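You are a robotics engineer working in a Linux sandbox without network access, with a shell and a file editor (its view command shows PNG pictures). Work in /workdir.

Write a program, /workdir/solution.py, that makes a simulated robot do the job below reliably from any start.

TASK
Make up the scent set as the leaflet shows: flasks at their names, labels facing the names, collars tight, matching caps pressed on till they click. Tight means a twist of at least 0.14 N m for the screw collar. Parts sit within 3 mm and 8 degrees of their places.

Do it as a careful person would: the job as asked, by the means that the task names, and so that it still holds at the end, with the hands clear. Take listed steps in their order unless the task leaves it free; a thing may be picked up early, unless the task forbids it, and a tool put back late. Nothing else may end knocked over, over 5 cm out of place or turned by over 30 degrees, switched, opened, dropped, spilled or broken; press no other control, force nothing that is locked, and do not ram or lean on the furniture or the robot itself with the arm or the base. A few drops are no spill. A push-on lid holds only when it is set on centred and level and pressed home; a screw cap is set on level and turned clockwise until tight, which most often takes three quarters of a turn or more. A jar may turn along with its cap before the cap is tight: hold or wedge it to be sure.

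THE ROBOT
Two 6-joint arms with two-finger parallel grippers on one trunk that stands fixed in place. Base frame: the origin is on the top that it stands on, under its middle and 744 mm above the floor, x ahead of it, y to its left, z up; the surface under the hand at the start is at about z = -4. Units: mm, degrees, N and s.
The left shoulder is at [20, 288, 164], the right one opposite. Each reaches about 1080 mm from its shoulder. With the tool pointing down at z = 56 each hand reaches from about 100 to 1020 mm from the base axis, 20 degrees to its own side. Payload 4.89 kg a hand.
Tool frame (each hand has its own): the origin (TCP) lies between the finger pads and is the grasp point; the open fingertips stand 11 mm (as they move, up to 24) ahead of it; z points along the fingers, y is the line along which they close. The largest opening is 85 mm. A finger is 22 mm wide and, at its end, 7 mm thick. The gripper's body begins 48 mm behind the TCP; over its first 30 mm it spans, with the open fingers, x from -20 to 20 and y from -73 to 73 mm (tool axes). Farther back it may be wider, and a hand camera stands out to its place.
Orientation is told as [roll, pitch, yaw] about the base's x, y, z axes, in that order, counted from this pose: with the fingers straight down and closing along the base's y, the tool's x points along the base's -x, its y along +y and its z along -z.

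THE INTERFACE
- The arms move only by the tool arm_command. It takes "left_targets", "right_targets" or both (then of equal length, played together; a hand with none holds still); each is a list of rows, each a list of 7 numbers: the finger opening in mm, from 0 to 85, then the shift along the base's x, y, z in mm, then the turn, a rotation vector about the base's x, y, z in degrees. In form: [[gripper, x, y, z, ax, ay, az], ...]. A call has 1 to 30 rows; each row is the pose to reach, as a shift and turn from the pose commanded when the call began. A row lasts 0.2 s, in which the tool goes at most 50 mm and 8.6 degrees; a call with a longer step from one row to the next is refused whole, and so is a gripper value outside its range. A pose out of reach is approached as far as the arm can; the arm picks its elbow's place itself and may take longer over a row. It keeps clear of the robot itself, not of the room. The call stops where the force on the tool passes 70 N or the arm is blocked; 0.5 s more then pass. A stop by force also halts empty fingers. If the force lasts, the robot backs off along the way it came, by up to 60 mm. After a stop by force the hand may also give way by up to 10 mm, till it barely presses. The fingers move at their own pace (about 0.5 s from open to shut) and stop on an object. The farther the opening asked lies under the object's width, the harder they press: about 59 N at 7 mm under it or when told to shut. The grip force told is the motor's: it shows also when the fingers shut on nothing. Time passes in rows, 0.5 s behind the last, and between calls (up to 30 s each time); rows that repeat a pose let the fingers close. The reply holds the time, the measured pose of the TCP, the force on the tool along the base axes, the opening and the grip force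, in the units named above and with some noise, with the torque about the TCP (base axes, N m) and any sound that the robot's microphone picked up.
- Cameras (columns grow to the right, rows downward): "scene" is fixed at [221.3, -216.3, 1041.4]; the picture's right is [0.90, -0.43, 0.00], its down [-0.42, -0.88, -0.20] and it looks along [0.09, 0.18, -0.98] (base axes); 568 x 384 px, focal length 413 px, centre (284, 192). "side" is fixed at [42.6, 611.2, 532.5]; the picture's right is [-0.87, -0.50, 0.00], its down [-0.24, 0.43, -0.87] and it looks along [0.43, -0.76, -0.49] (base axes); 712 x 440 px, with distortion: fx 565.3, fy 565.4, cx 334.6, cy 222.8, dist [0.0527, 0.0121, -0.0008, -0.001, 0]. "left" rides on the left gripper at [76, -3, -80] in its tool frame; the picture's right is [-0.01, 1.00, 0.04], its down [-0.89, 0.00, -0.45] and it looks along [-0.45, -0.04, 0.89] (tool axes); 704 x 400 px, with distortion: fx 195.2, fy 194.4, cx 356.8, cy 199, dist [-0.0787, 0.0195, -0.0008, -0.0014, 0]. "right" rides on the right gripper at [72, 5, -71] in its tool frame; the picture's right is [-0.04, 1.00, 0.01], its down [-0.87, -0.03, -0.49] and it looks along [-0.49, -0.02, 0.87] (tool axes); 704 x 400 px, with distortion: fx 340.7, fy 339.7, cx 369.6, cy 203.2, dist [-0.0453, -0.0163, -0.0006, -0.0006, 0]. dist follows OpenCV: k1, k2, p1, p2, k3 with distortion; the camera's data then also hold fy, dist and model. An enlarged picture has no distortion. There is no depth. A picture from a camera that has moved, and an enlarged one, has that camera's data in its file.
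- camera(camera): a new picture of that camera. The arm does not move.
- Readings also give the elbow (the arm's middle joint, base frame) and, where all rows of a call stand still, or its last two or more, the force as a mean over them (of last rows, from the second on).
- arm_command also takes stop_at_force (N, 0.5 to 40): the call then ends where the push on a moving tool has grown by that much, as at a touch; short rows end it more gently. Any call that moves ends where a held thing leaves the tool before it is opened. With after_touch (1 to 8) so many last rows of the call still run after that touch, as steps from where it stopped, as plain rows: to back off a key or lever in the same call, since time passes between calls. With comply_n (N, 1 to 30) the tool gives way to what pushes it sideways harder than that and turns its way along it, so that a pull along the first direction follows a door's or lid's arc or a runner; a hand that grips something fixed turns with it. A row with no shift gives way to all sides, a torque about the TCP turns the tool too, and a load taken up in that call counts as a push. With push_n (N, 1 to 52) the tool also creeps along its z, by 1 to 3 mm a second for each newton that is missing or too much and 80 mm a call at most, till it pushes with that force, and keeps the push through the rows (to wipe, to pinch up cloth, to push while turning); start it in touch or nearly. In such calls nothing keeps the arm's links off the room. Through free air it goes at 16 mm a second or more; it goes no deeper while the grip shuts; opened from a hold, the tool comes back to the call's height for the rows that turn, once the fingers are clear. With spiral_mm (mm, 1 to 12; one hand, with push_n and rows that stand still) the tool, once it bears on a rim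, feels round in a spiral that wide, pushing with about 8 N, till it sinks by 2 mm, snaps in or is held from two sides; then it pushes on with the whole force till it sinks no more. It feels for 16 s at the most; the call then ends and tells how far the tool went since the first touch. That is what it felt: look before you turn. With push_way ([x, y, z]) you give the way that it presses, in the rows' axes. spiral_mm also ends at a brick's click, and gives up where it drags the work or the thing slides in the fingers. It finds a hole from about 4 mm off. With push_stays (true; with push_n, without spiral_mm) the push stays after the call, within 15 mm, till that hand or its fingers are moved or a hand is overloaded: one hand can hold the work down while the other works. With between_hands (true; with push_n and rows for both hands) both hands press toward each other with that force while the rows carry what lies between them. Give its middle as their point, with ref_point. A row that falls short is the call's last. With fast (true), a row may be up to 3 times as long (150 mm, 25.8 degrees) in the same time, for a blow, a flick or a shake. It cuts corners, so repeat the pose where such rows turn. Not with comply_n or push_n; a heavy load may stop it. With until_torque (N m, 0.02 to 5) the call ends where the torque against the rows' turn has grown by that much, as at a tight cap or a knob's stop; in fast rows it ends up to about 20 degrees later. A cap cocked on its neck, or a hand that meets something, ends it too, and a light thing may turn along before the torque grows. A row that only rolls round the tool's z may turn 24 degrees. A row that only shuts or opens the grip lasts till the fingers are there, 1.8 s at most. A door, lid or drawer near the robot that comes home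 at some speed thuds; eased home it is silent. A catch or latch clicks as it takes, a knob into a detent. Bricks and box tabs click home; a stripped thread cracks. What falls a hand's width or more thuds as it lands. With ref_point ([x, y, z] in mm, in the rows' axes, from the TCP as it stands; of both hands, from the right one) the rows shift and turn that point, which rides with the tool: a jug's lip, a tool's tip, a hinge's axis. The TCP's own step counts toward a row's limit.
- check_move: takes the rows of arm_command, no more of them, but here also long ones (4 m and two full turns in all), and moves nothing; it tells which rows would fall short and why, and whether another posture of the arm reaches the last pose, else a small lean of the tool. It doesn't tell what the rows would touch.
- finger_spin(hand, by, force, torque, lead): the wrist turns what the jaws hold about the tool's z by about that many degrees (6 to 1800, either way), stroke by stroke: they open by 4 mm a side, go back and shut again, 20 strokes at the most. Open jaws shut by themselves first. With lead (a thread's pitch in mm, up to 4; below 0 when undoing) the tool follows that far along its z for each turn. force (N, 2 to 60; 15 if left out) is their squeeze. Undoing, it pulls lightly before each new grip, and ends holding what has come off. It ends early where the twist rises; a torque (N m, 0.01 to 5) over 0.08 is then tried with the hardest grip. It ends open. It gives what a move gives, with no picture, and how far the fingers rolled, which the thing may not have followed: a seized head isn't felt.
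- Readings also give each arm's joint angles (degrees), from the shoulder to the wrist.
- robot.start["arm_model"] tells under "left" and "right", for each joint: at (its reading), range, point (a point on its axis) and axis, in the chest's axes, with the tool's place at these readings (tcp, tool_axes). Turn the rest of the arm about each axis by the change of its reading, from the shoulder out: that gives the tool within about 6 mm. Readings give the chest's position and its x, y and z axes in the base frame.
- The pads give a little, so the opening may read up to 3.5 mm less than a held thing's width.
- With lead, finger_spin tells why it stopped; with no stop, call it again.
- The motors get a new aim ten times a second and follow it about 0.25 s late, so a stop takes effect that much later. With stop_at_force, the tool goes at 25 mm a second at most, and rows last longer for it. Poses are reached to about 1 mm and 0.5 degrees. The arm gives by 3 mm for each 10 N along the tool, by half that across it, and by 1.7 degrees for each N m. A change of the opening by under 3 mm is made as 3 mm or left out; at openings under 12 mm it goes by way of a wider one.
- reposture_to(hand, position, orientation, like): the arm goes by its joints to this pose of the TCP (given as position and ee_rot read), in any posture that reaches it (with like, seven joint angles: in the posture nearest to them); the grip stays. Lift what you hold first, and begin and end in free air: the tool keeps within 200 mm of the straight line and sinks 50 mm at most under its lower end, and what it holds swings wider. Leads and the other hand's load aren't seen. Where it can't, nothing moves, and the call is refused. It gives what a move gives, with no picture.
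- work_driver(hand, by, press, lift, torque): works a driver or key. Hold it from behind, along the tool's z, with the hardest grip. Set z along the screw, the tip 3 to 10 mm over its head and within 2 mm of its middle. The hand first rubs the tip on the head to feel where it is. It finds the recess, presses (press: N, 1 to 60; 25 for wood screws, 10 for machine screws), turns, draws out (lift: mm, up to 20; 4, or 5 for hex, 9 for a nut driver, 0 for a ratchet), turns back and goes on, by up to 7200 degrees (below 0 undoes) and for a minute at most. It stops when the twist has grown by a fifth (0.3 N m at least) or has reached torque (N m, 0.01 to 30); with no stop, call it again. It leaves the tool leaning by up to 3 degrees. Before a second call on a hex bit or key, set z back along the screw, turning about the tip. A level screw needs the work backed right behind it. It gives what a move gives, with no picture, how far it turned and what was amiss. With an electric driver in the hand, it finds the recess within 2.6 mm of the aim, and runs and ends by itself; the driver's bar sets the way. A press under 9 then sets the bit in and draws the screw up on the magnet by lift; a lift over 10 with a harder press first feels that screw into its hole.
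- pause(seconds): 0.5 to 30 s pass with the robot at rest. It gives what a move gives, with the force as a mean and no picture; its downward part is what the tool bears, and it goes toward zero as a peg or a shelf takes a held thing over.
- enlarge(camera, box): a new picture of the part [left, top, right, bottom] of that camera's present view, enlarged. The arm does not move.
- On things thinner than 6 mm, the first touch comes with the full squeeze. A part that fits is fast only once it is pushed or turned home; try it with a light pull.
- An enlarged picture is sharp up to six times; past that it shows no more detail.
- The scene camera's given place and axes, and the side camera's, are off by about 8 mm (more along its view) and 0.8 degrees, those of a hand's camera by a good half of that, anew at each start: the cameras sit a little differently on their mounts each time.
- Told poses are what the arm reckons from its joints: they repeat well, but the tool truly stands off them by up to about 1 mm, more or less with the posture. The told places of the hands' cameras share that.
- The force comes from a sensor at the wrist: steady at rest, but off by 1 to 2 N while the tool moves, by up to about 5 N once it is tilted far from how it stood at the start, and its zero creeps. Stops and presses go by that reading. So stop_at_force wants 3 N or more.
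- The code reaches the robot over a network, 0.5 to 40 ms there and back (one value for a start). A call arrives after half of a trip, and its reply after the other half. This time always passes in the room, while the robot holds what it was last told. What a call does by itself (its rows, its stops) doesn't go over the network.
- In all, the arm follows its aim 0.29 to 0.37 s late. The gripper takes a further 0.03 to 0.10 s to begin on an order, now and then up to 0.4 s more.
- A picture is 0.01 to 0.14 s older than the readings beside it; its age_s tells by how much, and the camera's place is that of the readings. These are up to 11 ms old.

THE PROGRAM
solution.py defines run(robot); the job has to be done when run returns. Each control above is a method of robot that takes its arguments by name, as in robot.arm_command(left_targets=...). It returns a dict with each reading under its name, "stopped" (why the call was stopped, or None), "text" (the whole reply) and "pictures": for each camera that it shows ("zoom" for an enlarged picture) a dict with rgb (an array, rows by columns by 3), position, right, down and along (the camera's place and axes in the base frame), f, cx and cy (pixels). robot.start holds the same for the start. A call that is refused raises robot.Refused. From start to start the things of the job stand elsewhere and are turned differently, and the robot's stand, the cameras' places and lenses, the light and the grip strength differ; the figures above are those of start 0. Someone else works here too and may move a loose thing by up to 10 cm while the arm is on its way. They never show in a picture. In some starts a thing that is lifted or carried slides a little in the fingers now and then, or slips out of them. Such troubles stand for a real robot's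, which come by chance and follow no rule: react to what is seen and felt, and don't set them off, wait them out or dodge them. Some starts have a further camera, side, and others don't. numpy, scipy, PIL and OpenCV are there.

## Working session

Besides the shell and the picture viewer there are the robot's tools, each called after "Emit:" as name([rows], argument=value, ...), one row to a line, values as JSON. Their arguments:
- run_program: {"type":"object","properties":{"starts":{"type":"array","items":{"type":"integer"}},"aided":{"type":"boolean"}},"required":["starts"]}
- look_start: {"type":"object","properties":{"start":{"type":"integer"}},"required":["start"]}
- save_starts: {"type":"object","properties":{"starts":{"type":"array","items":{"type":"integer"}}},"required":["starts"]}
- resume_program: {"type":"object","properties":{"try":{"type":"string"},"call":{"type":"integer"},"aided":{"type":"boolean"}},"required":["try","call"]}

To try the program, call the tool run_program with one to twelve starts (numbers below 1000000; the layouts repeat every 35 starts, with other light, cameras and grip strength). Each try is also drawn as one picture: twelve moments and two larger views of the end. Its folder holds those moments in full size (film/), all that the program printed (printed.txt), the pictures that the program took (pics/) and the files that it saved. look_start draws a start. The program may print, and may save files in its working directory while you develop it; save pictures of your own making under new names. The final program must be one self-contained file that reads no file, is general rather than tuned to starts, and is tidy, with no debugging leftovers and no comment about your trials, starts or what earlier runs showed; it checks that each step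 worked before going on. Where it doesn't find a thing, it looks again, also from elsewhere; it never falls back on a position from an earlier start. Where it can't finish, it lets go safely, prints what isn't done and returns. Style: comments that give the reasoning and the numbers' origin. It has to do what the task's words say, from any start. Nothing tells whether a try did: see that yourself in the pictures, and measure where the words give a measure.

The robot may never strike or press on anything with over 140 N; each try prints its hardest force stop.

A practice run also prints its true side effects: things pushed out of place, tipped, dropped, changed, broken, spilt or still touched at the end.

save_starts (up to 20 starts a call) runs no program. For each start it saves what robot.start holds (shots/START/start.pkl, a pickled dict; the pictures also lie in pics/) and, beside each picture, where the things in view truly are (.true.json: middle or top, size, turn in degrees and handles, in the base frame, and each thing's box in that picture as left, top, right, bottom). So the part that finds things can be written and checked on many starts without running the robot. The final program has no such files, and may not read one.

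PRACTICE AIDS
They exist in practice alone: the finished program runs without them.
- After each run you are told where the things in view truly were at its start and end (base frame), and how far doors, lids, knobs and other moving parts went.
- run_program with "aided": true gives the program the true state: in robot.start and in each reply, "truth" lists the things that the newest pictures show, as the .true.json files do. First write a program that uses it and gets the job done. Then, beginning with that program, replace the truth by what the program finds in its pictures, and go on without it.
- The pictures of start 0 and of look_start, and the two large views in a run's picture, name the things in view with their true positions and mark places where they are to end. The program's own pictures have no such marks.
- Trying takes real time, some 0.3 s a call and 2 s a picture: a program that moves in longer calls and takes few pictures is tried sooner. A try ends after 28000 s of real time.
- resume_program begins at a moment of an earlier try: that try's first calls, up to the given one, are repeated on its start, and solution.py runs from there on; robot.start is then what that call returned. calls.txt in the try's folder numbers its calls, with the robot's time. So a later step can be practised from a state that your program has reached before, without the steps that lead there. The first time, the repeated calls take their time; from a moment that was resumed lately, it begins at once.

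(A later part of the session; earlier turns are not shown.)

```bash
cd /workdir && cat src/c_arm.py src/d_parts.py
```

```text
# ---------------------------------------------------------------- arms

ROW_MM, ROW_DEG, ROWS = 42.0, 7.5, 30  # a little inside the interface's limits
WRIST_RANGE = 165.0                    # joint 6 ends at 175 degrees


class Arm:
    """One arm with its gripper and its camera."""

    def __init__(self, robot, side):
        self.robot, self.side = robot, side
        self.mirror = 1 if side == "left" else -1
        self.foot = np.array(robot.start["arm_model"][side]["point"][0], float)
        self.heard = ""
        self.read(robot.start)
        self.aim, self.opening = self.tool, min(self.width, 85.0)
        self.lens = robot.start["pictures"][side]
        self.mount = inverse(self.tool) @ camera_pose(self.lens)
        self.camera_lean = -np.degrees(np.arcsin(self.mount[0, 2]))
        self.camera_error = np.eye(4)
        self.white, self.table_saturation = np.ones(3, np.float32), 0.3

    def read(self, reply):
        def value(name):
            return np.array(reply[f"{self.side}_{name}"], float)

        axes = Rotation.from_euler("xyz", value("ee_rot"), degrees=True).as_matrix()
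        self.tool = pose(value("position"), axes @ TOOL_DOWN)
        self.force, self.width = value("force"), float(value("gripper_width"))
        self.heard += str(reply.get("heard") or "")
        return reply

    @property
    def position(self):
        return self.tool[:3, 3].copy()

    def rows(self, steps):
        """Rows for these poses, with rotation vectors that run on past half a turn."""
        rows, last = [], np.zeros(3)
        for step in steps:
            vector = turn_vector(step[:3, :3] @ self.aim[:3, :3].T)
            last = min((vector + unit(vector) * 360 * turns for turns in (-1, 0, 1)),
                       key=lambda other: length(other - last))
            rows.append([self.opening, *(step[:3, 3] - self.aim[:3, 3]), *last])
        return np.array(rows).tolist()

    def play(self, steps, **options):
        """One call. Rows count from the commanded pose, which self.aim keeps track of."""
        reply = self.read(self.robot.arm_command(**{f"{self.side}_targets": self.rows(steps)},
                                                 **options))
        miss = self.position - steps[-1][:3, 3]
        twist = turn_vector(self.tool[:3, :3] @ steps[-1][:3, :3].T)
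        if reply["stopped"]:
            share = 1.0
        elif length(self.force) > 2.5:  # the arm gives way, its command does not
            share = 0.0
        else:  # friction leaves about 0.3 mm by chance; a lasting miss is an error of the aim
            share = 0.25 if length(miss) < 1.5 and length(twist) < 1 else 1.0
        self.aim = varied(steps[-1], [*(miss * share), *(twist * share), 0])
        return reply

    def grip(self, opening):
        self.opening = float(np.clip(opening, 0, 85))
        return self.play([self.aim])

    def middle_axes(self, tool):
        """The tool's axes at this pose, but with joint 6 in the middle of its range.

        From the arm model: the wrist's centre lies 242 mm behind the TCP and 133 mm
        beside the arm's plane, and joint 6 reads zero when the tool's x lies in that plane.
        """
        wrist = (apply(tool, [0, 0, -242]) - self.foot)[:2]
        aside = np.degrees(np.arcsin(min(133 / length(wrist), 1)))
        across = level(heading_of(wrist) + self.mirror * aside + 90)
        z = tool[:3, 2]
        x = unit(np.cross(across, z))
        return np.column_stack([x, np.cross(z, x), z])

    def middle_yaw(self, tool):
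        return yaw_and_lean(self.middle_axes(tool))[0]

    def bulk(self, tool):
        """Points on the gripper's body, on the camera, and under the two wrist joints."""
        body = lathed((38, -80), (42, -150))[::4]
        camera = apply(self.mount, box_corners([-24, 24], [-24, 24], [-28, 3]))
        wrist = apply(tool, [0, 0, -242])
        joints = [lathed((45, -45))[::4] + wrist + self.middle_axes(tool)[:, 0] * back
                  for back in (0, 100)]
        return np.vstack([apply(tool, body), apply(tool, camera), *joints])

    def wrist_angle(self, tool):
        return wrap(yaw_and_lean(tool)[0] - self.middle_yaw(tool))

    def leg(self, start, end):
        """Poses along a straight line, turning the way round that joint 6 allows."""
        yaws = [self.middle_yaw(tool) + self.wrist_angle(tool) for tool in (start, end)]
        leans = [yaw_and_lean(tool)[1] for tool in (start, end)]
        sweep = abs(yaws[1] - yaws[0]) + length(leans[1] - leans[0])
        count = int(max(length(end[:3, 3] - start[:3, 3]) / ROW_MM, sweep / ROW_DEG)) + 2
        steps = zip(np.linspace(start[:3, 3], end[:3, 3], count),
                    np.linspace(*yaws, count), np.linspace(*leans, count))
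        return [pose(place, tool_axes(yaw, lean)) for place, yaw, lean in steps][1:]

    def path(self, stations):
        legs = zip([self.aim, *stations], stations)
        return [step for start, end in legs if not np.allclose(start, end)
                for step in self.leg(start, end)] or [self.aim]

    def can_reach(self, *stations):
        if any(abs(self.wrist_angle(tool)) > WRIST_RANGE for tool in stations[1:]):
            return False
        rows = self.rows(self.path(stations))
        picks = np.unique(np.linspace(0, len(rows) - 1, ROWS).round().astype(int))
        reply = self.robot.check_move(**{f"{self.side}_targets": [rows[i] for i in picks]})
        return f"{self.side} hand would fall short" not in reply

    def move(self, *stations):
        steps = self.path(stations)
        for first in range(0, len(steps), ROWS):
            reply = self.play(steps[first:first + ROWS])
            if reply["stopped"]:
                raise Failed(f"the {self.side} arm {reply['stopped']}")

    def feel(self, target, pace):
        """Go straight on, by pace mm a row, till 5 N tell of a touch. Gives the way left."""
        start, end = self.aim[:3, 3], target[:3, 3]
        places = np.linspace(start, end, int(length(end - start) / pace) + 2)[1:]
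        steps = [pose(place, target[:3, :3]) for place in places]
        for first in range(0, len(steps), ROWS):
            if self.play(steps[first:first + ROWS], stop_at_force=5)["stopped"]:
                break
        return (end - self.position) @ unit(end - start)

    def rise(self, height):
        self.move(shifted(self.aim, UP * height))

    def route(self, target, height, start=None):
        """Stations: up to this height, across, and down to the target."""
        ends = self.aim if start is None else start, target
        return *(shifted(tool, UP * max(height - tool[2, 3], 0)) for tool in ends), target

    def picture(self, points=None):
        """An enlarged, undistorted picture of these points, or of the whole view."""
        size = np.array(self.lens["rgb"].shape[1::-1])
        low, high = np.zeros(2), size
        if points is not None:
            seen = apply(inverse(self.tool @ self.mount @ self.camera_error), points)
            slope = seen[:, :2] / np.maximum(seen[:, 2:], 10)
            pixels = slope * self.lens["f"] + [self.lens["cx"], self.lens["cy"]]
            middle = np.clip((pixels.min(0) + pixels.max(0)) / 2, size / 12, size * 11 / 12)
            half = np.maximum(np.ptp(pixels, axis=0) / 2, size / 12)  # sharp up to six times
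            low, high = np.maximum(middle - half, 0), np.minimum(middle + half, size)
        reply = self.robot.enlarge(camera=self.side, box=[int(v) for v in (*low, *high)])
        return View(reply["pictures"]["zoom"], self)

    def viewpoint(self, point, heading, slant, distance, ahead=25):
        """The tool's pose from which the camera sees a point.

        The line of sight has this heading, leans by slant from the vertical and by ahead
        from the tool's z (the camera's own axis leans by 20 to 30 degrees).
        """
        axes = tool_axes(heading, level(heading - 90) * (slant - ahead))
        sight = axes @ turn([0, -ahead, 0])[:, 2]
        return pose(point - sight * distance - axes @ self.mount[:3, 3], axes)


# ---------------------------------------------------------------- the parts

# Sizes were measured in calibrated close views, for a tray with a pitch of 66.3 mm. The whole
# set scales with the tray; each thing's frame carries that scale.
# The tray's frame lies on its top amid the pockets, with the name tags toward -x.
POCKETS = [(1.5 - index) * 66.3 for index in range(4)]  # along the tray's y
TRAY_HEIGHT, POCKET_DEPTH = 25.0, 15.7
TRAY = Shape([box_corners([-39.05, 31.75], [-136.5, 136.5], [-0.01, 0])],
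             [rectangle((-35.7, -21.3), (y - 24.25, y + 24.25), 0.3) for y in POCKETS]
             + [rectangle((-17, 17), (y - 17, y + 17), 0) for y in POCKETS], spacing=3)


def flask_shape():
    corner = ring(1.8, 0, 12)[:4] + [14.5, 14.5, 0]
    square = np.vstack([corner @ turn(UP * angle).T for angle in (0, 90, 180, 270)])
    body = np.vstack([square, square + UP * 53.6, square * 0.96 + UP * 55.2, ring(8.4, 57.3)])
    return Shape([body, lathed((8.4, 56), (8.4, 67.9))], [ring(6.15, 67.9)])


LABEL = box_corners([-16.3], np.linspace(-11, 11, 8), np.linspace(23, 41, 8))  # the -x face
PUMP_HEAD = Shape([lathed((5.95, 58), (5.95, 80.7), (5.15, 81.7)),
                   lathed((8.7, 56.9), (8.7, 58.5))], [ring(5.15, 81.7)])
WHOLE_PUMP = Shape(PUMP_HEAD.pieces + [lathed((1.9, 0), (1.9, 41)),
                                       lathed((4.5, 40), (4.5, 57.5))], [ring(5.15, 81.7)])
COLLAR_SHAPE = Shape([lathed((12.5, 0), (12.5, 14.6), (10.7, 16.5)),
                      lathed((9.3, 15), (9.3, 20.7))], [ring(6.5, 20.7), ring(9.6, 0)[::-1]])
CAP_SHAPE = Shape([lathed((13.45, 0), (13.45, 27.2), (11.7, 29.1))], [ring(9.8, 0)[::-1]])

# A part's frame has its origin at its lower end and z up its axis. Along that axis, heart is
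# the middle of what shows best, and the fingertips come down to tips. Counted from the
# pocket's floor, its lower end meets the work at entry, comes to rest at touch, is home at seat.
Kind = namedtuple("Kind", "name shape width top heart tips entry touch seat")
FLASK = Kind("flask", flask_shape(), 32.6, 67.9, 28.0, 29.0, POCKET_DEPTH, 0.0, 0.0)
PUMP = Kind("pump", WHOLE_PUMP, 11.9, 81.7, 62.0, 61.5, 67.9, 11.5, 11.5)
COLLAR = Kind("collar", COLLAR_SHAPE, 25.0, 20.7, 10.0, 3.5, 93.2, 63.5, 58.4)
CAP = Kind("cap", CAP_SHAPE, 26.9, 29.1, 14.5, 7.0, 93.2, 75.3, 74.0)
STEPS = FLASK, PUMP, COLLAR, CAP  # the leaflet's order

# Hue, its play and the least saturation, once a picture is balanced on the tray's white top.
# A scent's tag, flask and cap share one colour.
SCENTS = "rose", "violet", "lime", "amber"
TINTS = {"rose": (340, 24, 0.2), "violet": (281, 22, 0.28), "lime": (98, 22, 0.36),
         "amber": (28, 17, 0.6), "gold": (42, 16, 0.5),
         "mat": (228, 28, 0.06), "table": (120, 50, 0.08)}


def ramp(excess, width):
    return np.clip(0.5 + excess / width, 0, 1)


def tinted(view, tint):
    """How well each pixel fits a tint, from 0 to 1."""
    hue, saturation, brightness = view.hsv
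    if tint == "pale":
        ground = np.maximum(tinted(view, "mat"), tinted(view, "table"))
        light = ramp(brightness / np.median(brightness) - 0.8, 0.2)
        return ramp(0.25 - saturation, 0.1) * light * (1 - ground * ramp(saturation - 0.1, 0.04))
    middle, play, least = TINTS[tint]
    if tint == "lime":  # the table is green too, but duller
        least = max(least, view.arm.table_saturation + 0.13)
    return ramp(play - np.abs(wrap(hue - middle)), 8) * ramp(saturation - least, least / 4)


def bare_ground(view):
    """A mask of the wide stretches of mat and of table in a view."""
    saturation = view.hsv[1]
    ground = np.zeros(saturation.shape, bool)
    for tint, most in (("mat", 0.35), ("table", view.arm.table_saturation + 0.13)):
        patches, _ = ndimage.label((tinted(view, tint) > 0.5) & (saturation < most))
        ground |= (np.bincount(patches.ravel())[patches] > ground.size / 100) & (patches > 0)
    return cv2.medianBlur(np.uint8(ground), 5)
```

```bash
cd /workdir && cat src/e_see.py src/f_grasp.py src/g_bench.py
```

```text
# ---------------------------------------------------------------- recognising things

def match_tray(view, guesses, reach, spread):
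    """The tray as one view shows it: a bright bar first, then its tags and pockets."""
    brightness = view.rgb.max(2)
    bright = np.clip(brightness / np.percentile(brightness, 97), 0, 1)
    _, rough = best_of(slide(view, TRAY, guesses, bright, reach, grain=2))
    _, rough = best_of(slide(view, TRAY, [rough], bright, 10, grain=2))
    # Its side walls are bright too and pull the rough match aside, so start beside it as well.
    beside = [(x, y, 0, 0, 0, 0, 0) for x in (0, -9, 9) for y in (0, -14, 14)][1:]
    return fit_nearby([view], TRAY, rough, spread, beside, (10, 8, 5, 3, 2, 1, 0.8))


def solve_camera(arm, sightings, tray):
    """Solve for the camera's error on its mount and the tray's pose and size together.

    The told camera is off by up to 15 mm along its view, but the arm's moves are good to a
    fraction of a millimetre, so the views agree on one tray only with the right correction.
    """
    spread = np.array([4, 4, 10, 0.5, 0.5, 0.5, 30, 30, 30, 0.01, 0.01, 10, 5])

    def misses(state):
        change = state * spread
        arm.camera_error = pose(change[:3], turn(change[3:6]))
        return np.concatenate([edges.misses(varied(tray, change[6:])) for edges in sightings])

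    strength = np.concatenate([edges.strength for edges in sightings])
    state = np.zeros(len(spread))
    for tolerance in (20, 2, 0.4):
        state = solve(misses, state, strength, tolerance)
    return np.median(np.abs(misses(state))), varied(tray, (state * spread)[6:])


def median_colour(views, points):
    return np.median(np.vstack([view.colours_at(points)[view.sees(points)] for view in views]), 0)


def read_tags(views, tray):
    """Which scent each pocket is for, by the colour of its name tag."""
    hues = []
    for y in POCKETS:
        tag = apply(tray, box_corners([-34, -23], y + np.linspace(-22, 22, 12), [0]))
        hues.append(cv2.cvtColor(median_colour(views, tag)[None, None], cv2.COLOR_RGB2HSV)[0, 0, 0])
    return min(itertools.permutations(SCENTS), key=lambda scents: sum(
        abs(wrap(hue - TINTS[scent][0])) for hue, scent in zip(hues, scents)))


def blobs(views, kind, tint, floor):
    """Places where the views agree on a free-standing thing of this tint and size.

    floor is a frame on the mat under the tray. Gives (score, point) pairs.
    """
    step = 2.0
    x, y = np.mgrid[-230:231:step, -520:521:step]
    grid, layers = np.dstack([x, y, 0 * x]), []
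    for view in views:
        seen, solid = view.unblocked(), 1 - bare_ground(view)
        layers.append(np.dstack([seen, seen * solid, seen * solid * tinted(view, tint)]))

    def blurred(image, size):
        return cv2.GaussianBlur(image, (0, 0), size / step)

    heights = np.array([7, 35, 63])  # on the mat, on the tray, and a standing pump's flange
    scores = []
    for height in heights:
        points = apply(floor, grid + UP * height)
        seen, solid, share = cv2.split(sum(view.sample(layer, view.project(points))
                                           for view, layer in zip(views, layers)))
        solid = ((solid + 0.01) / (seen + 0.01)) ** 4
        share = solid * np.sqrt(blurred(share / np.maximum(seen, 2), kind.width / 6))
        patch = blurred(share, kind.width * 0.3) - blurred(share, kind.width * 1.2)
        scores.append(patch * (1 - blurred(solid, 35)) ** 2)
    score, height = np.max(scores, axis=0), heights[np.argmax(scores, axis=0)]
    peaks = (score == ndimage.maximum_filter(score, int(44 / step))) & (score > 0.03)
    return list(zip(score[peaks], apply(floor, grid[peaks] + UP * height[peaks, None])))


def crossing(eyes, points):
    """The place nearest to the lines from the eyes through the points, and its worst miss."""
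    across = [np.eye(3) - np.outer(way, way) for way in unit(np.subtract(points, eyes))]
    place = np.linalg.solve(sum(across), sum(a @ eye for a, eye in zip(across, eyes)))
    return place, max(length(a @ (place - eye)) for a, eye in zip(across, eyes))


def showing(kind, frame):
    """The shape to look for: the rack or a flask hides a standing pump's tube."""
    return PUMP_HEAD if kind is PUMP and frame[2, 2] > 0.8 else kind.shape


def rough_poses(views, evidences, kind, point, attitudes):
    """Each attitude, placed where its silhouette best covers the evidence in all views."""
    frames = [pose(point, axes) @ pose(-UP * kind.heart) for axes in attitudes]
    shape = showing(kind, frames[0])
    middle, poses = shape.points.mean(0), []
    reach = 45 if kind is FLASK else 22  # the small parts have look-alikes 38 mm away
    slid = [slide(view, shape, frames, evidence, reach) for view, evidence in zip(views, evidences)]
    for frame, matches in zip(frames, zip(*slid)):
        place, miss = crossing([view.eye for view in views],
                               [apply(match, middle) for _, match in matches])
        score = np.mean([score for score, _ in matches]) - miss / 50
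        poses.append((score, shifted(frame, place - apply(frame, middle))))
    return sorted(poses, key=lambda result: -result[0])


def banded(views, cap):
    """From 0 to 1, how plainly a gold band shows 4 mm from the cap's open end."""
    contrasts = []
    for view in views:
        band, wall = (apply(cap, ring(13.45, z)) for z in (3.7, 9))
        facing = (unit(band - band.mean(0)) * unit(view.eye - band)).sum(1) > 0.2
        a, b = view.colours_at(band), view.colours_at(wall)
        contrasts += list(length((a - b) / (a + b + 20))[facing & view.sees(band)])
    return min(np.mean(contrasts or [0]) / 0.15, 1)


def identify(views, kind, tint, point, scale):
    """How a part near this point stands or lies. Gives a score from 0 to 1 and the frame."""
    evidences = [tinted(view, tint) for view in views]
    spread = [3, 3, 3, 4, 4, 4 * (kind is FLASK), 0]
    groups = [(0, range(0, 90, 10) if kind is FLASK else [0])]
    groups += [(90, range(yaw, yaw + 90, 9)) for yaw in range(0, 360, 90)]
    if kind in (COLLAR, CAP):  # only these stay standing on their heads
        groups.append((180, [0]))
    trials = [(0.0, None)]
    for tilt, yaws in groups:
        attitudes = [turn(UP * yaw) @ turn([tilt, 0, 0]) * scale for yaw in yaws]
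        for cover, rough in rough_poses(views, evidences, kind, point, attitudes)[:2]:
            if cover > 0.15:
                support, frame = fit_nearby(views, showing(kind, rough), rough, spread,
                                            each_way(3, 3, 3), about=rigid(rough)[:3, :3])
                unmarked = 1 - banded(views, frame) if kind is CAP else 0
                trials.append((0.75 * support + 0.25 * cover - 0.15 * unmarked, frame))
    return best_of(trials)


def labelled(views, flask):
    """The flask's frame turned so that its label is on -x, or None if the views can't tell."""
    faces, paleness = [flask @ pose(axes=turn(UP * a)) for a in range(0, 360, 90)], {}
    for (index, face), view in itertools.product(enumerate(faces), views):
        points = apply(face, LABEL)
        seen = view.sees(points)
        if unit(view.eye - points[0]) @ face[:3, 0] < -0.17 and seen.mean() > 0.5:
            saturation = np.median(view.sample(view.hsv[1], view.project(points[seen])))
            paleness[index] = min(paleness.get(index, 1), 1 - saturation)
    paper = [index for index, pale in paleness.items() if pale > 0.75]
    if not paper and len(paleness) == 3:
        paper = [index for index in range(4) if index not in paleness]
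    return faces[paper[0]] if len(paper) == 1 else None


# ---------------------------------------------------------------- choosing a grasp

SPARE = 7.0      # air between each open pad and the part
STEEPEST = 58.0  # leant any farther, the gripper's body would touch the table


def lowest(shape, frame):
    return apply(frame, shape.points)[:, 2].min()


def slant_of(tool, frame):
    """How far the tool will lean once the part that it holds is upright."""
    return angle_between(tool[:3, 2], -frame[:3, 2])


def grasps(kind, frame):
    """Tool poses that pinch the part across its axis, closing along a level line."""
    axes = rigid(frame)[:3, :3]
    lines = np.array([axes @ level(yaw) for yaw in range(0, 360, 90 if kind is FLASK else 15)])
    lines = lines[np.abs(lines[:, 2]) < np.abs(lines[:, 2]).min() + 0.1]
    tools = []
    for y, lean in itertools.product(lines, (0, 15, -15, 30, -30, 44, -44, 57, -57)):
        z = turn(y * lean) @ unit(y * y[2] - UP)
        way = axes.T @ z
        # The 22 mm wide fingertip is set so that its leading corner ends at the given height.
        corner = 11 * length(way[:2])
        height = kind.tips + corner if way[2] < 0.3 else kind.top - 9 - corner
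        if way[2] > 0.1 and kind in (FLASK, PUMP):
            continue
        tip = apply(frame, [*11 * way[:2], height])
        tip[2] = max(tip[2], lowest(kind.shape, frame) + 2.5 + 11 * length(z[:2]))
        tools.append(pose(tip - z * tip_ahead(kind.width),
                          np.column_stack([np.cross(y, z), y, z])))
    return tools


class Room:
    """Free space: a point is free where some view sees bare mat or table through it."""

    def __init__(self, views, floor, kind, frame):
        self.floor, self.kind, self.maps = floor, kind, []
        for view in views:
            rim = int(5 * view.pixels_per_mm(frame[:3, 3])) // 2 * 2 + 3
            part = cv2.dilate(view.silhouette(kind.shape, frame), np.ones((rim, rim)))
            free = np.uint8((bare_ground(view) | part) * view.unblocked())
            inside, outside = (cv2.distanceTransform(mask, cv2.DIST_L2, 3)
                               for mask in (free, 1 - free))
            self.maps.append((view, np.pad((inside - outside)[1:-1, 1:-1], 1,
                                           constant_values=-1e5)))

    def clearance(self, points):
        return np.max([headroom(self.floor, points)]
                      + [view.sample(gaps, view.project(points)) / view.pixels_per_mm(points)
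                         for view, gaps in self.maps], axis=0)

    def costs(self, arm, tools):
        """For each pose of the open hand, how deep it comes into what may be occupied."""
        fingers = np.vstack(finger_pieces(self.kind.width + 2 * SPARE))
        points = np.array([np.vstack([apply(tool, fingers), arm.bulk(tool)]) for tool in tools])
        gaps = self.clearance(points)
        over_mat = points[:, len(fingers):, 2] - self.floor[2, 3]
        gaps[:, len(fingers):] = np.minimum(gaps[:, len(fingers):], over_mat)
        depths = np.clip(8 - gaps, 0, 40)
        return (depths ** 3).sum(1) ** (1 / 3) / 2 + 100 * (over_mat.min(1) < 3)


def headroom(floor, points):
    """How far points are above all things. Baskets and finished flasks are 105 to 115 mm tall;
    the leaflet rises behind the mat, leaning back, to 240 mm."""
    x, _, z = np.moveaxis(apply(inverse(floor), points), -1, 0)
    return np.minimum(z - 115, np.maximum(z - 245, 210 + 0.35 * z - x))


# ---------------------------------------------------------------- looking about

class Bench:
    """Both arms, and what is known of the place where they work."""

    def __init__(self, robot):
        self.left, self.right = Arm(robot, "left"), Arm(robot, "right")
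        self.arm = None                 # the one at work; the other is parked
        self.tray = pose([285, 0, 30])  # only where the search for it begins
        self.trays = {}                 # the arms' reckonings differ by a millimetre or so
        self.scents = ()
        self.fitted = []                # (kind, pocket) of what is in the tray
        self.overviews, self.ruled_out = [], []

    @property
    def scale(self):
        return length(self.tray[:3, 0])

    @property
    def floor(self):
        """A frame on the mat under the tray."""
        return rigid(self.tray @ pose(-UP * TRAY_HEIGHT))

    @property
    def cruising(self):
        """The TCP's height at which the fingertips pass over everything on the table."""
        return self.floor[2, 3] + 150

    def place_of(self, pocket, height):
        return self.tray @ pose([0, POCKETS[pocket], height - POCKET_DEPTH])

    def contents(self, but=None):
        return [(kind.shape, self.place_of(pocket, kind.seat))
                for kind, pocket in self.fitted if (kind, pocket) != but]

    def park(self, arm):
        """Straight ahead of its foot: so its shoulder, which stands out sideways, is clear of
        the tray, and its hand is higher than the leaflet."""
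        arm.opening = 85
        arm.move(*arm.route(pose([510, arm.mirror * 300, 290], tool_axes(0)), 230))

    def use(self, arm):
        if self.arm is not arm:
            if self.arm:
                self.park(self.arm)
            self.arm, self.tray = arm, self.trays.get(arm, self.tray)

    def look_from(self, tool):
        arm = self.arm
        route = arm.route(tool, self.cruising)
        if headroom(self.floor, arm.bulk(tool)).min() < 5 or not arm.can_reach(*route):
            return False
        arm.opening = 85
        arm.move(*route)
        return True

    def overview(self, x, y):
        """A picture from straight above this place, or from as near to that as the arm gets."""
        for farther in (0, 40, -40, 80):
            below = np.array([x + farther, y, 0])
            if self.look_from(self.arm.viewpoint(below, 0, 0, 340, self.arm.camera_lean - 5)):
                return self.arm.picture(box_corners([40, 540], [y - 400, y + 400], [0]))
        return None

    def search_tray(self, height_play):
        """Find the tray in an overview, first where it was last seen."""
        for x, y in (self.tray[:2, 3], (280, -150), (280, 150), (350, 0), (220, 0)):
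            if not (view := self.overview(x - 15, y)):
                continue
            guesses = [pose([x, y + aside, self.tray[2, 3]], turn(UP * yaw) * self.scale)
                       for aside in (-160, 0, 160) for yaw in range(-39, 40, 3)]
            support, tray = match_tray(view, guesses, 110, [8, 8, height_play, 0, 0, 3, 0])
            if support > 0.45:
                self.tray = tray
                return
        raise Failed("the tray was not found")

    def calibrate(self):
        """View the tray with the wrist turned, leant and at several distances."""
        arm = self.arm
        for _ in range(3):
            self.search_tray(height_play=15)
            middle, sightings = arm.middle_yaw(pose(self.tray[:3, 3], TOOL_DOWN)), []
            for wrist, aside, slant, distance, ahead in (
                    (25, 0, 0, 310, 22), (70, -50, 42, 240, 15), (130, 30, 15, 250, 28),
                    (-15, 50, 25, 230, 25), (-65, -30, 8, 240, 28), (-120, 0, 35, 300, 18)):
                point, heading = apply(self.tray, [-10, aside, 0]), middle + arm.mirror * wrist
                if not any(self.look_from(arm.viewpoint(point, heading, lean, distance, ahead))
                           for lean in (slant, (slant + ahead) / 2, ahead)):
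                    continue
                view = arm.picture(apply(self.tray, TRAY.points * 1.1))
                support, seen = match_tray(view, [self.tray], 30, [5, 5, 10, 1, 1, 3, 0])
                if support > 0.75:
                    sightings.append(view.edges(TRAY, seen, 0.8))
            if len(sightings) < 4:
                continue
            miss, tray = solve_camera(arm, sightings, self.tray)
            if miss < 0.4:
                self.tray = self.trays[arm] = tray
                views = [edges.view for edges in sightings]
                bare = apply(tray, box_corners([24], range(-120, 121, 10), [0]))
                white = median_colour(views, bare)
                arm.white = white / white.mean()
                self.scents = read_tags(views, tray)
                return
        raise Failed(f"the {arm.side} camera's views of the tray do not agree")

    def survey(self, offset):
        """Look over the working arm's side of the mat; offset shifts the viewpoints."""
        self.search_tray(height_play=0)
        places = [apply(self.floor, [x + offset / 2, self.arm.mirror * (y - offset), 0])
                  for x, y in ((-50, 60), (-50, 200), (-50, 340), (150, 340), (150, 200), (150, 60))]
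        self.overviews = [view for x, y, _ in places if (view := self.overview(x, y))]
        self.ruled_out = []
        if len(self.overviews) < 2:
            raise Failed("the arm can't get over the mat to look")
        self.arm.table_saturation = float(np.median(np.concatenate(
            [view.hsv[1][tinted(view, "table") > 0.5] for view in self.overviews])))

    def candidates(self, kind, tint):
        """Where the overviews may show such a part, likeliest first."""
        ranked = []
        taken = [self.place_of(pocket, 0)[:3, 3] for _, pocket in self.fitted]
        for score, point in blobs(self.overviews, kind, tint, self.floor):
            x, y, z = apply(inverse(self.floor), point)
            if any(length((point - other)[:2]) < 20 for other in taken + self.ruled_out):
                continue
            on_tray = abs(x) < 45 and abs(y) < 145
            usual = -150 < x < 215 and y * self.arm.mirror > -10 and not on_tray
            if kind is PUMP:  # the rack is along the mat's far edge
                usual = usual and (x > 90 or z < 20)
            ranked.append((score if usual else score / 3, point))
        return [point for _, point in sorted(ranked, key=lambda result: -result[0])]

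    def viewpoints(self, point, headings):
        """Visit places that see the point from well apart, in the order of these headings."""
        used = []
        for apart, heading in itertools.product((85, 55, 25), headings):
            if all(abs(wrap(heading - other)) > apart for other in used):
                if any(self.look_from(self.arm.viewpoint(point, heading, 33, 245, ahead))
                       for ahead in (28, 10)):
                    used.append(heading)
                    yield

    def examine(self, kind, tint, point):
        """Close views of a candidate. Gives its frame, whether it is known which way round
        it goes, and the room about it; or None if it isn't such a part."""
        room = Room(self.overviews, self.floor, kind, pose(point - UP * kind.heart))
        middle = self.arm.middle_yaw(pose(point, TOOL_DOWN))

        def merit(heading):  # a free line of sight, and little turning of the wrist
            sight = point + np.outer([50, 80, 110], UP - 0.65 * level(heading))
            return min(room.clearance(sight).min(), 15) - abs(wrap(heading - middle)) / 20

        headings = sorted(range(0, 360, 30), key=merit, reverse=True)
        reach = 60 if kind in (FLASK, PUMP) else 40
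        close, wide = [], []
        for _ in itertools.islice(self.viewpoints(point, headings), 4):
            close.append(self.arm.picture(point + box_corners(*[(-reach, reach)] * 2, [-20, 20]))
                         .behind(self.contents()))
            wide.append(self.arm.picture(point + box_corners(*[(-150, 150)] * 2, [0])))
            if len(close) < 2:
                continue
            score, frame = identify(close, kind, tint, point, self.scale)
            if score < 0.5 or (score < 0.66 and len(close) > 2):
                return None
            if score < 0.66:
                continue
            tilt = swing(frame[:3, 2], UP)
            if length(tilt) < (1.8 if kind is PUMP else 4):  # no more than the fit's noise
                frame = varied(frame @ pose(UP * kind.heart), [0, 0, 0, *tilt, 0]) @ pose(
                    -UP * kind.heart)
            facing = labelled(close, frame) if kind is FLASK else frame
            found = (frame if facing is None else facing, facing is not None,
                     Room(self.overviews + wide, self.floor, kind, frame))
            if facing is not None or length(tilt) > 45:
                return found
        return found if len(close) > 1 and score >= 0.66 else None

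    def find(self, kind, tint, hint=None):
        """Find a loose part; where it isn't, look again and from other places."""
        if hint is not None and (found := self.examine(kind, tint, hint)):
            return found
        for offset, count in ((None, 3), (0, 6), (90, 8)):
            if offset is not None:
                self.survey(offset)
            for point in self.candidates(kind, tint)[:count] if self.overviews else ():
                self.ruled_out.append(point)
                if found := self.examine(kind, tint, point):
                    return found
        raise Failed(f"no {kind.name} was found")
```

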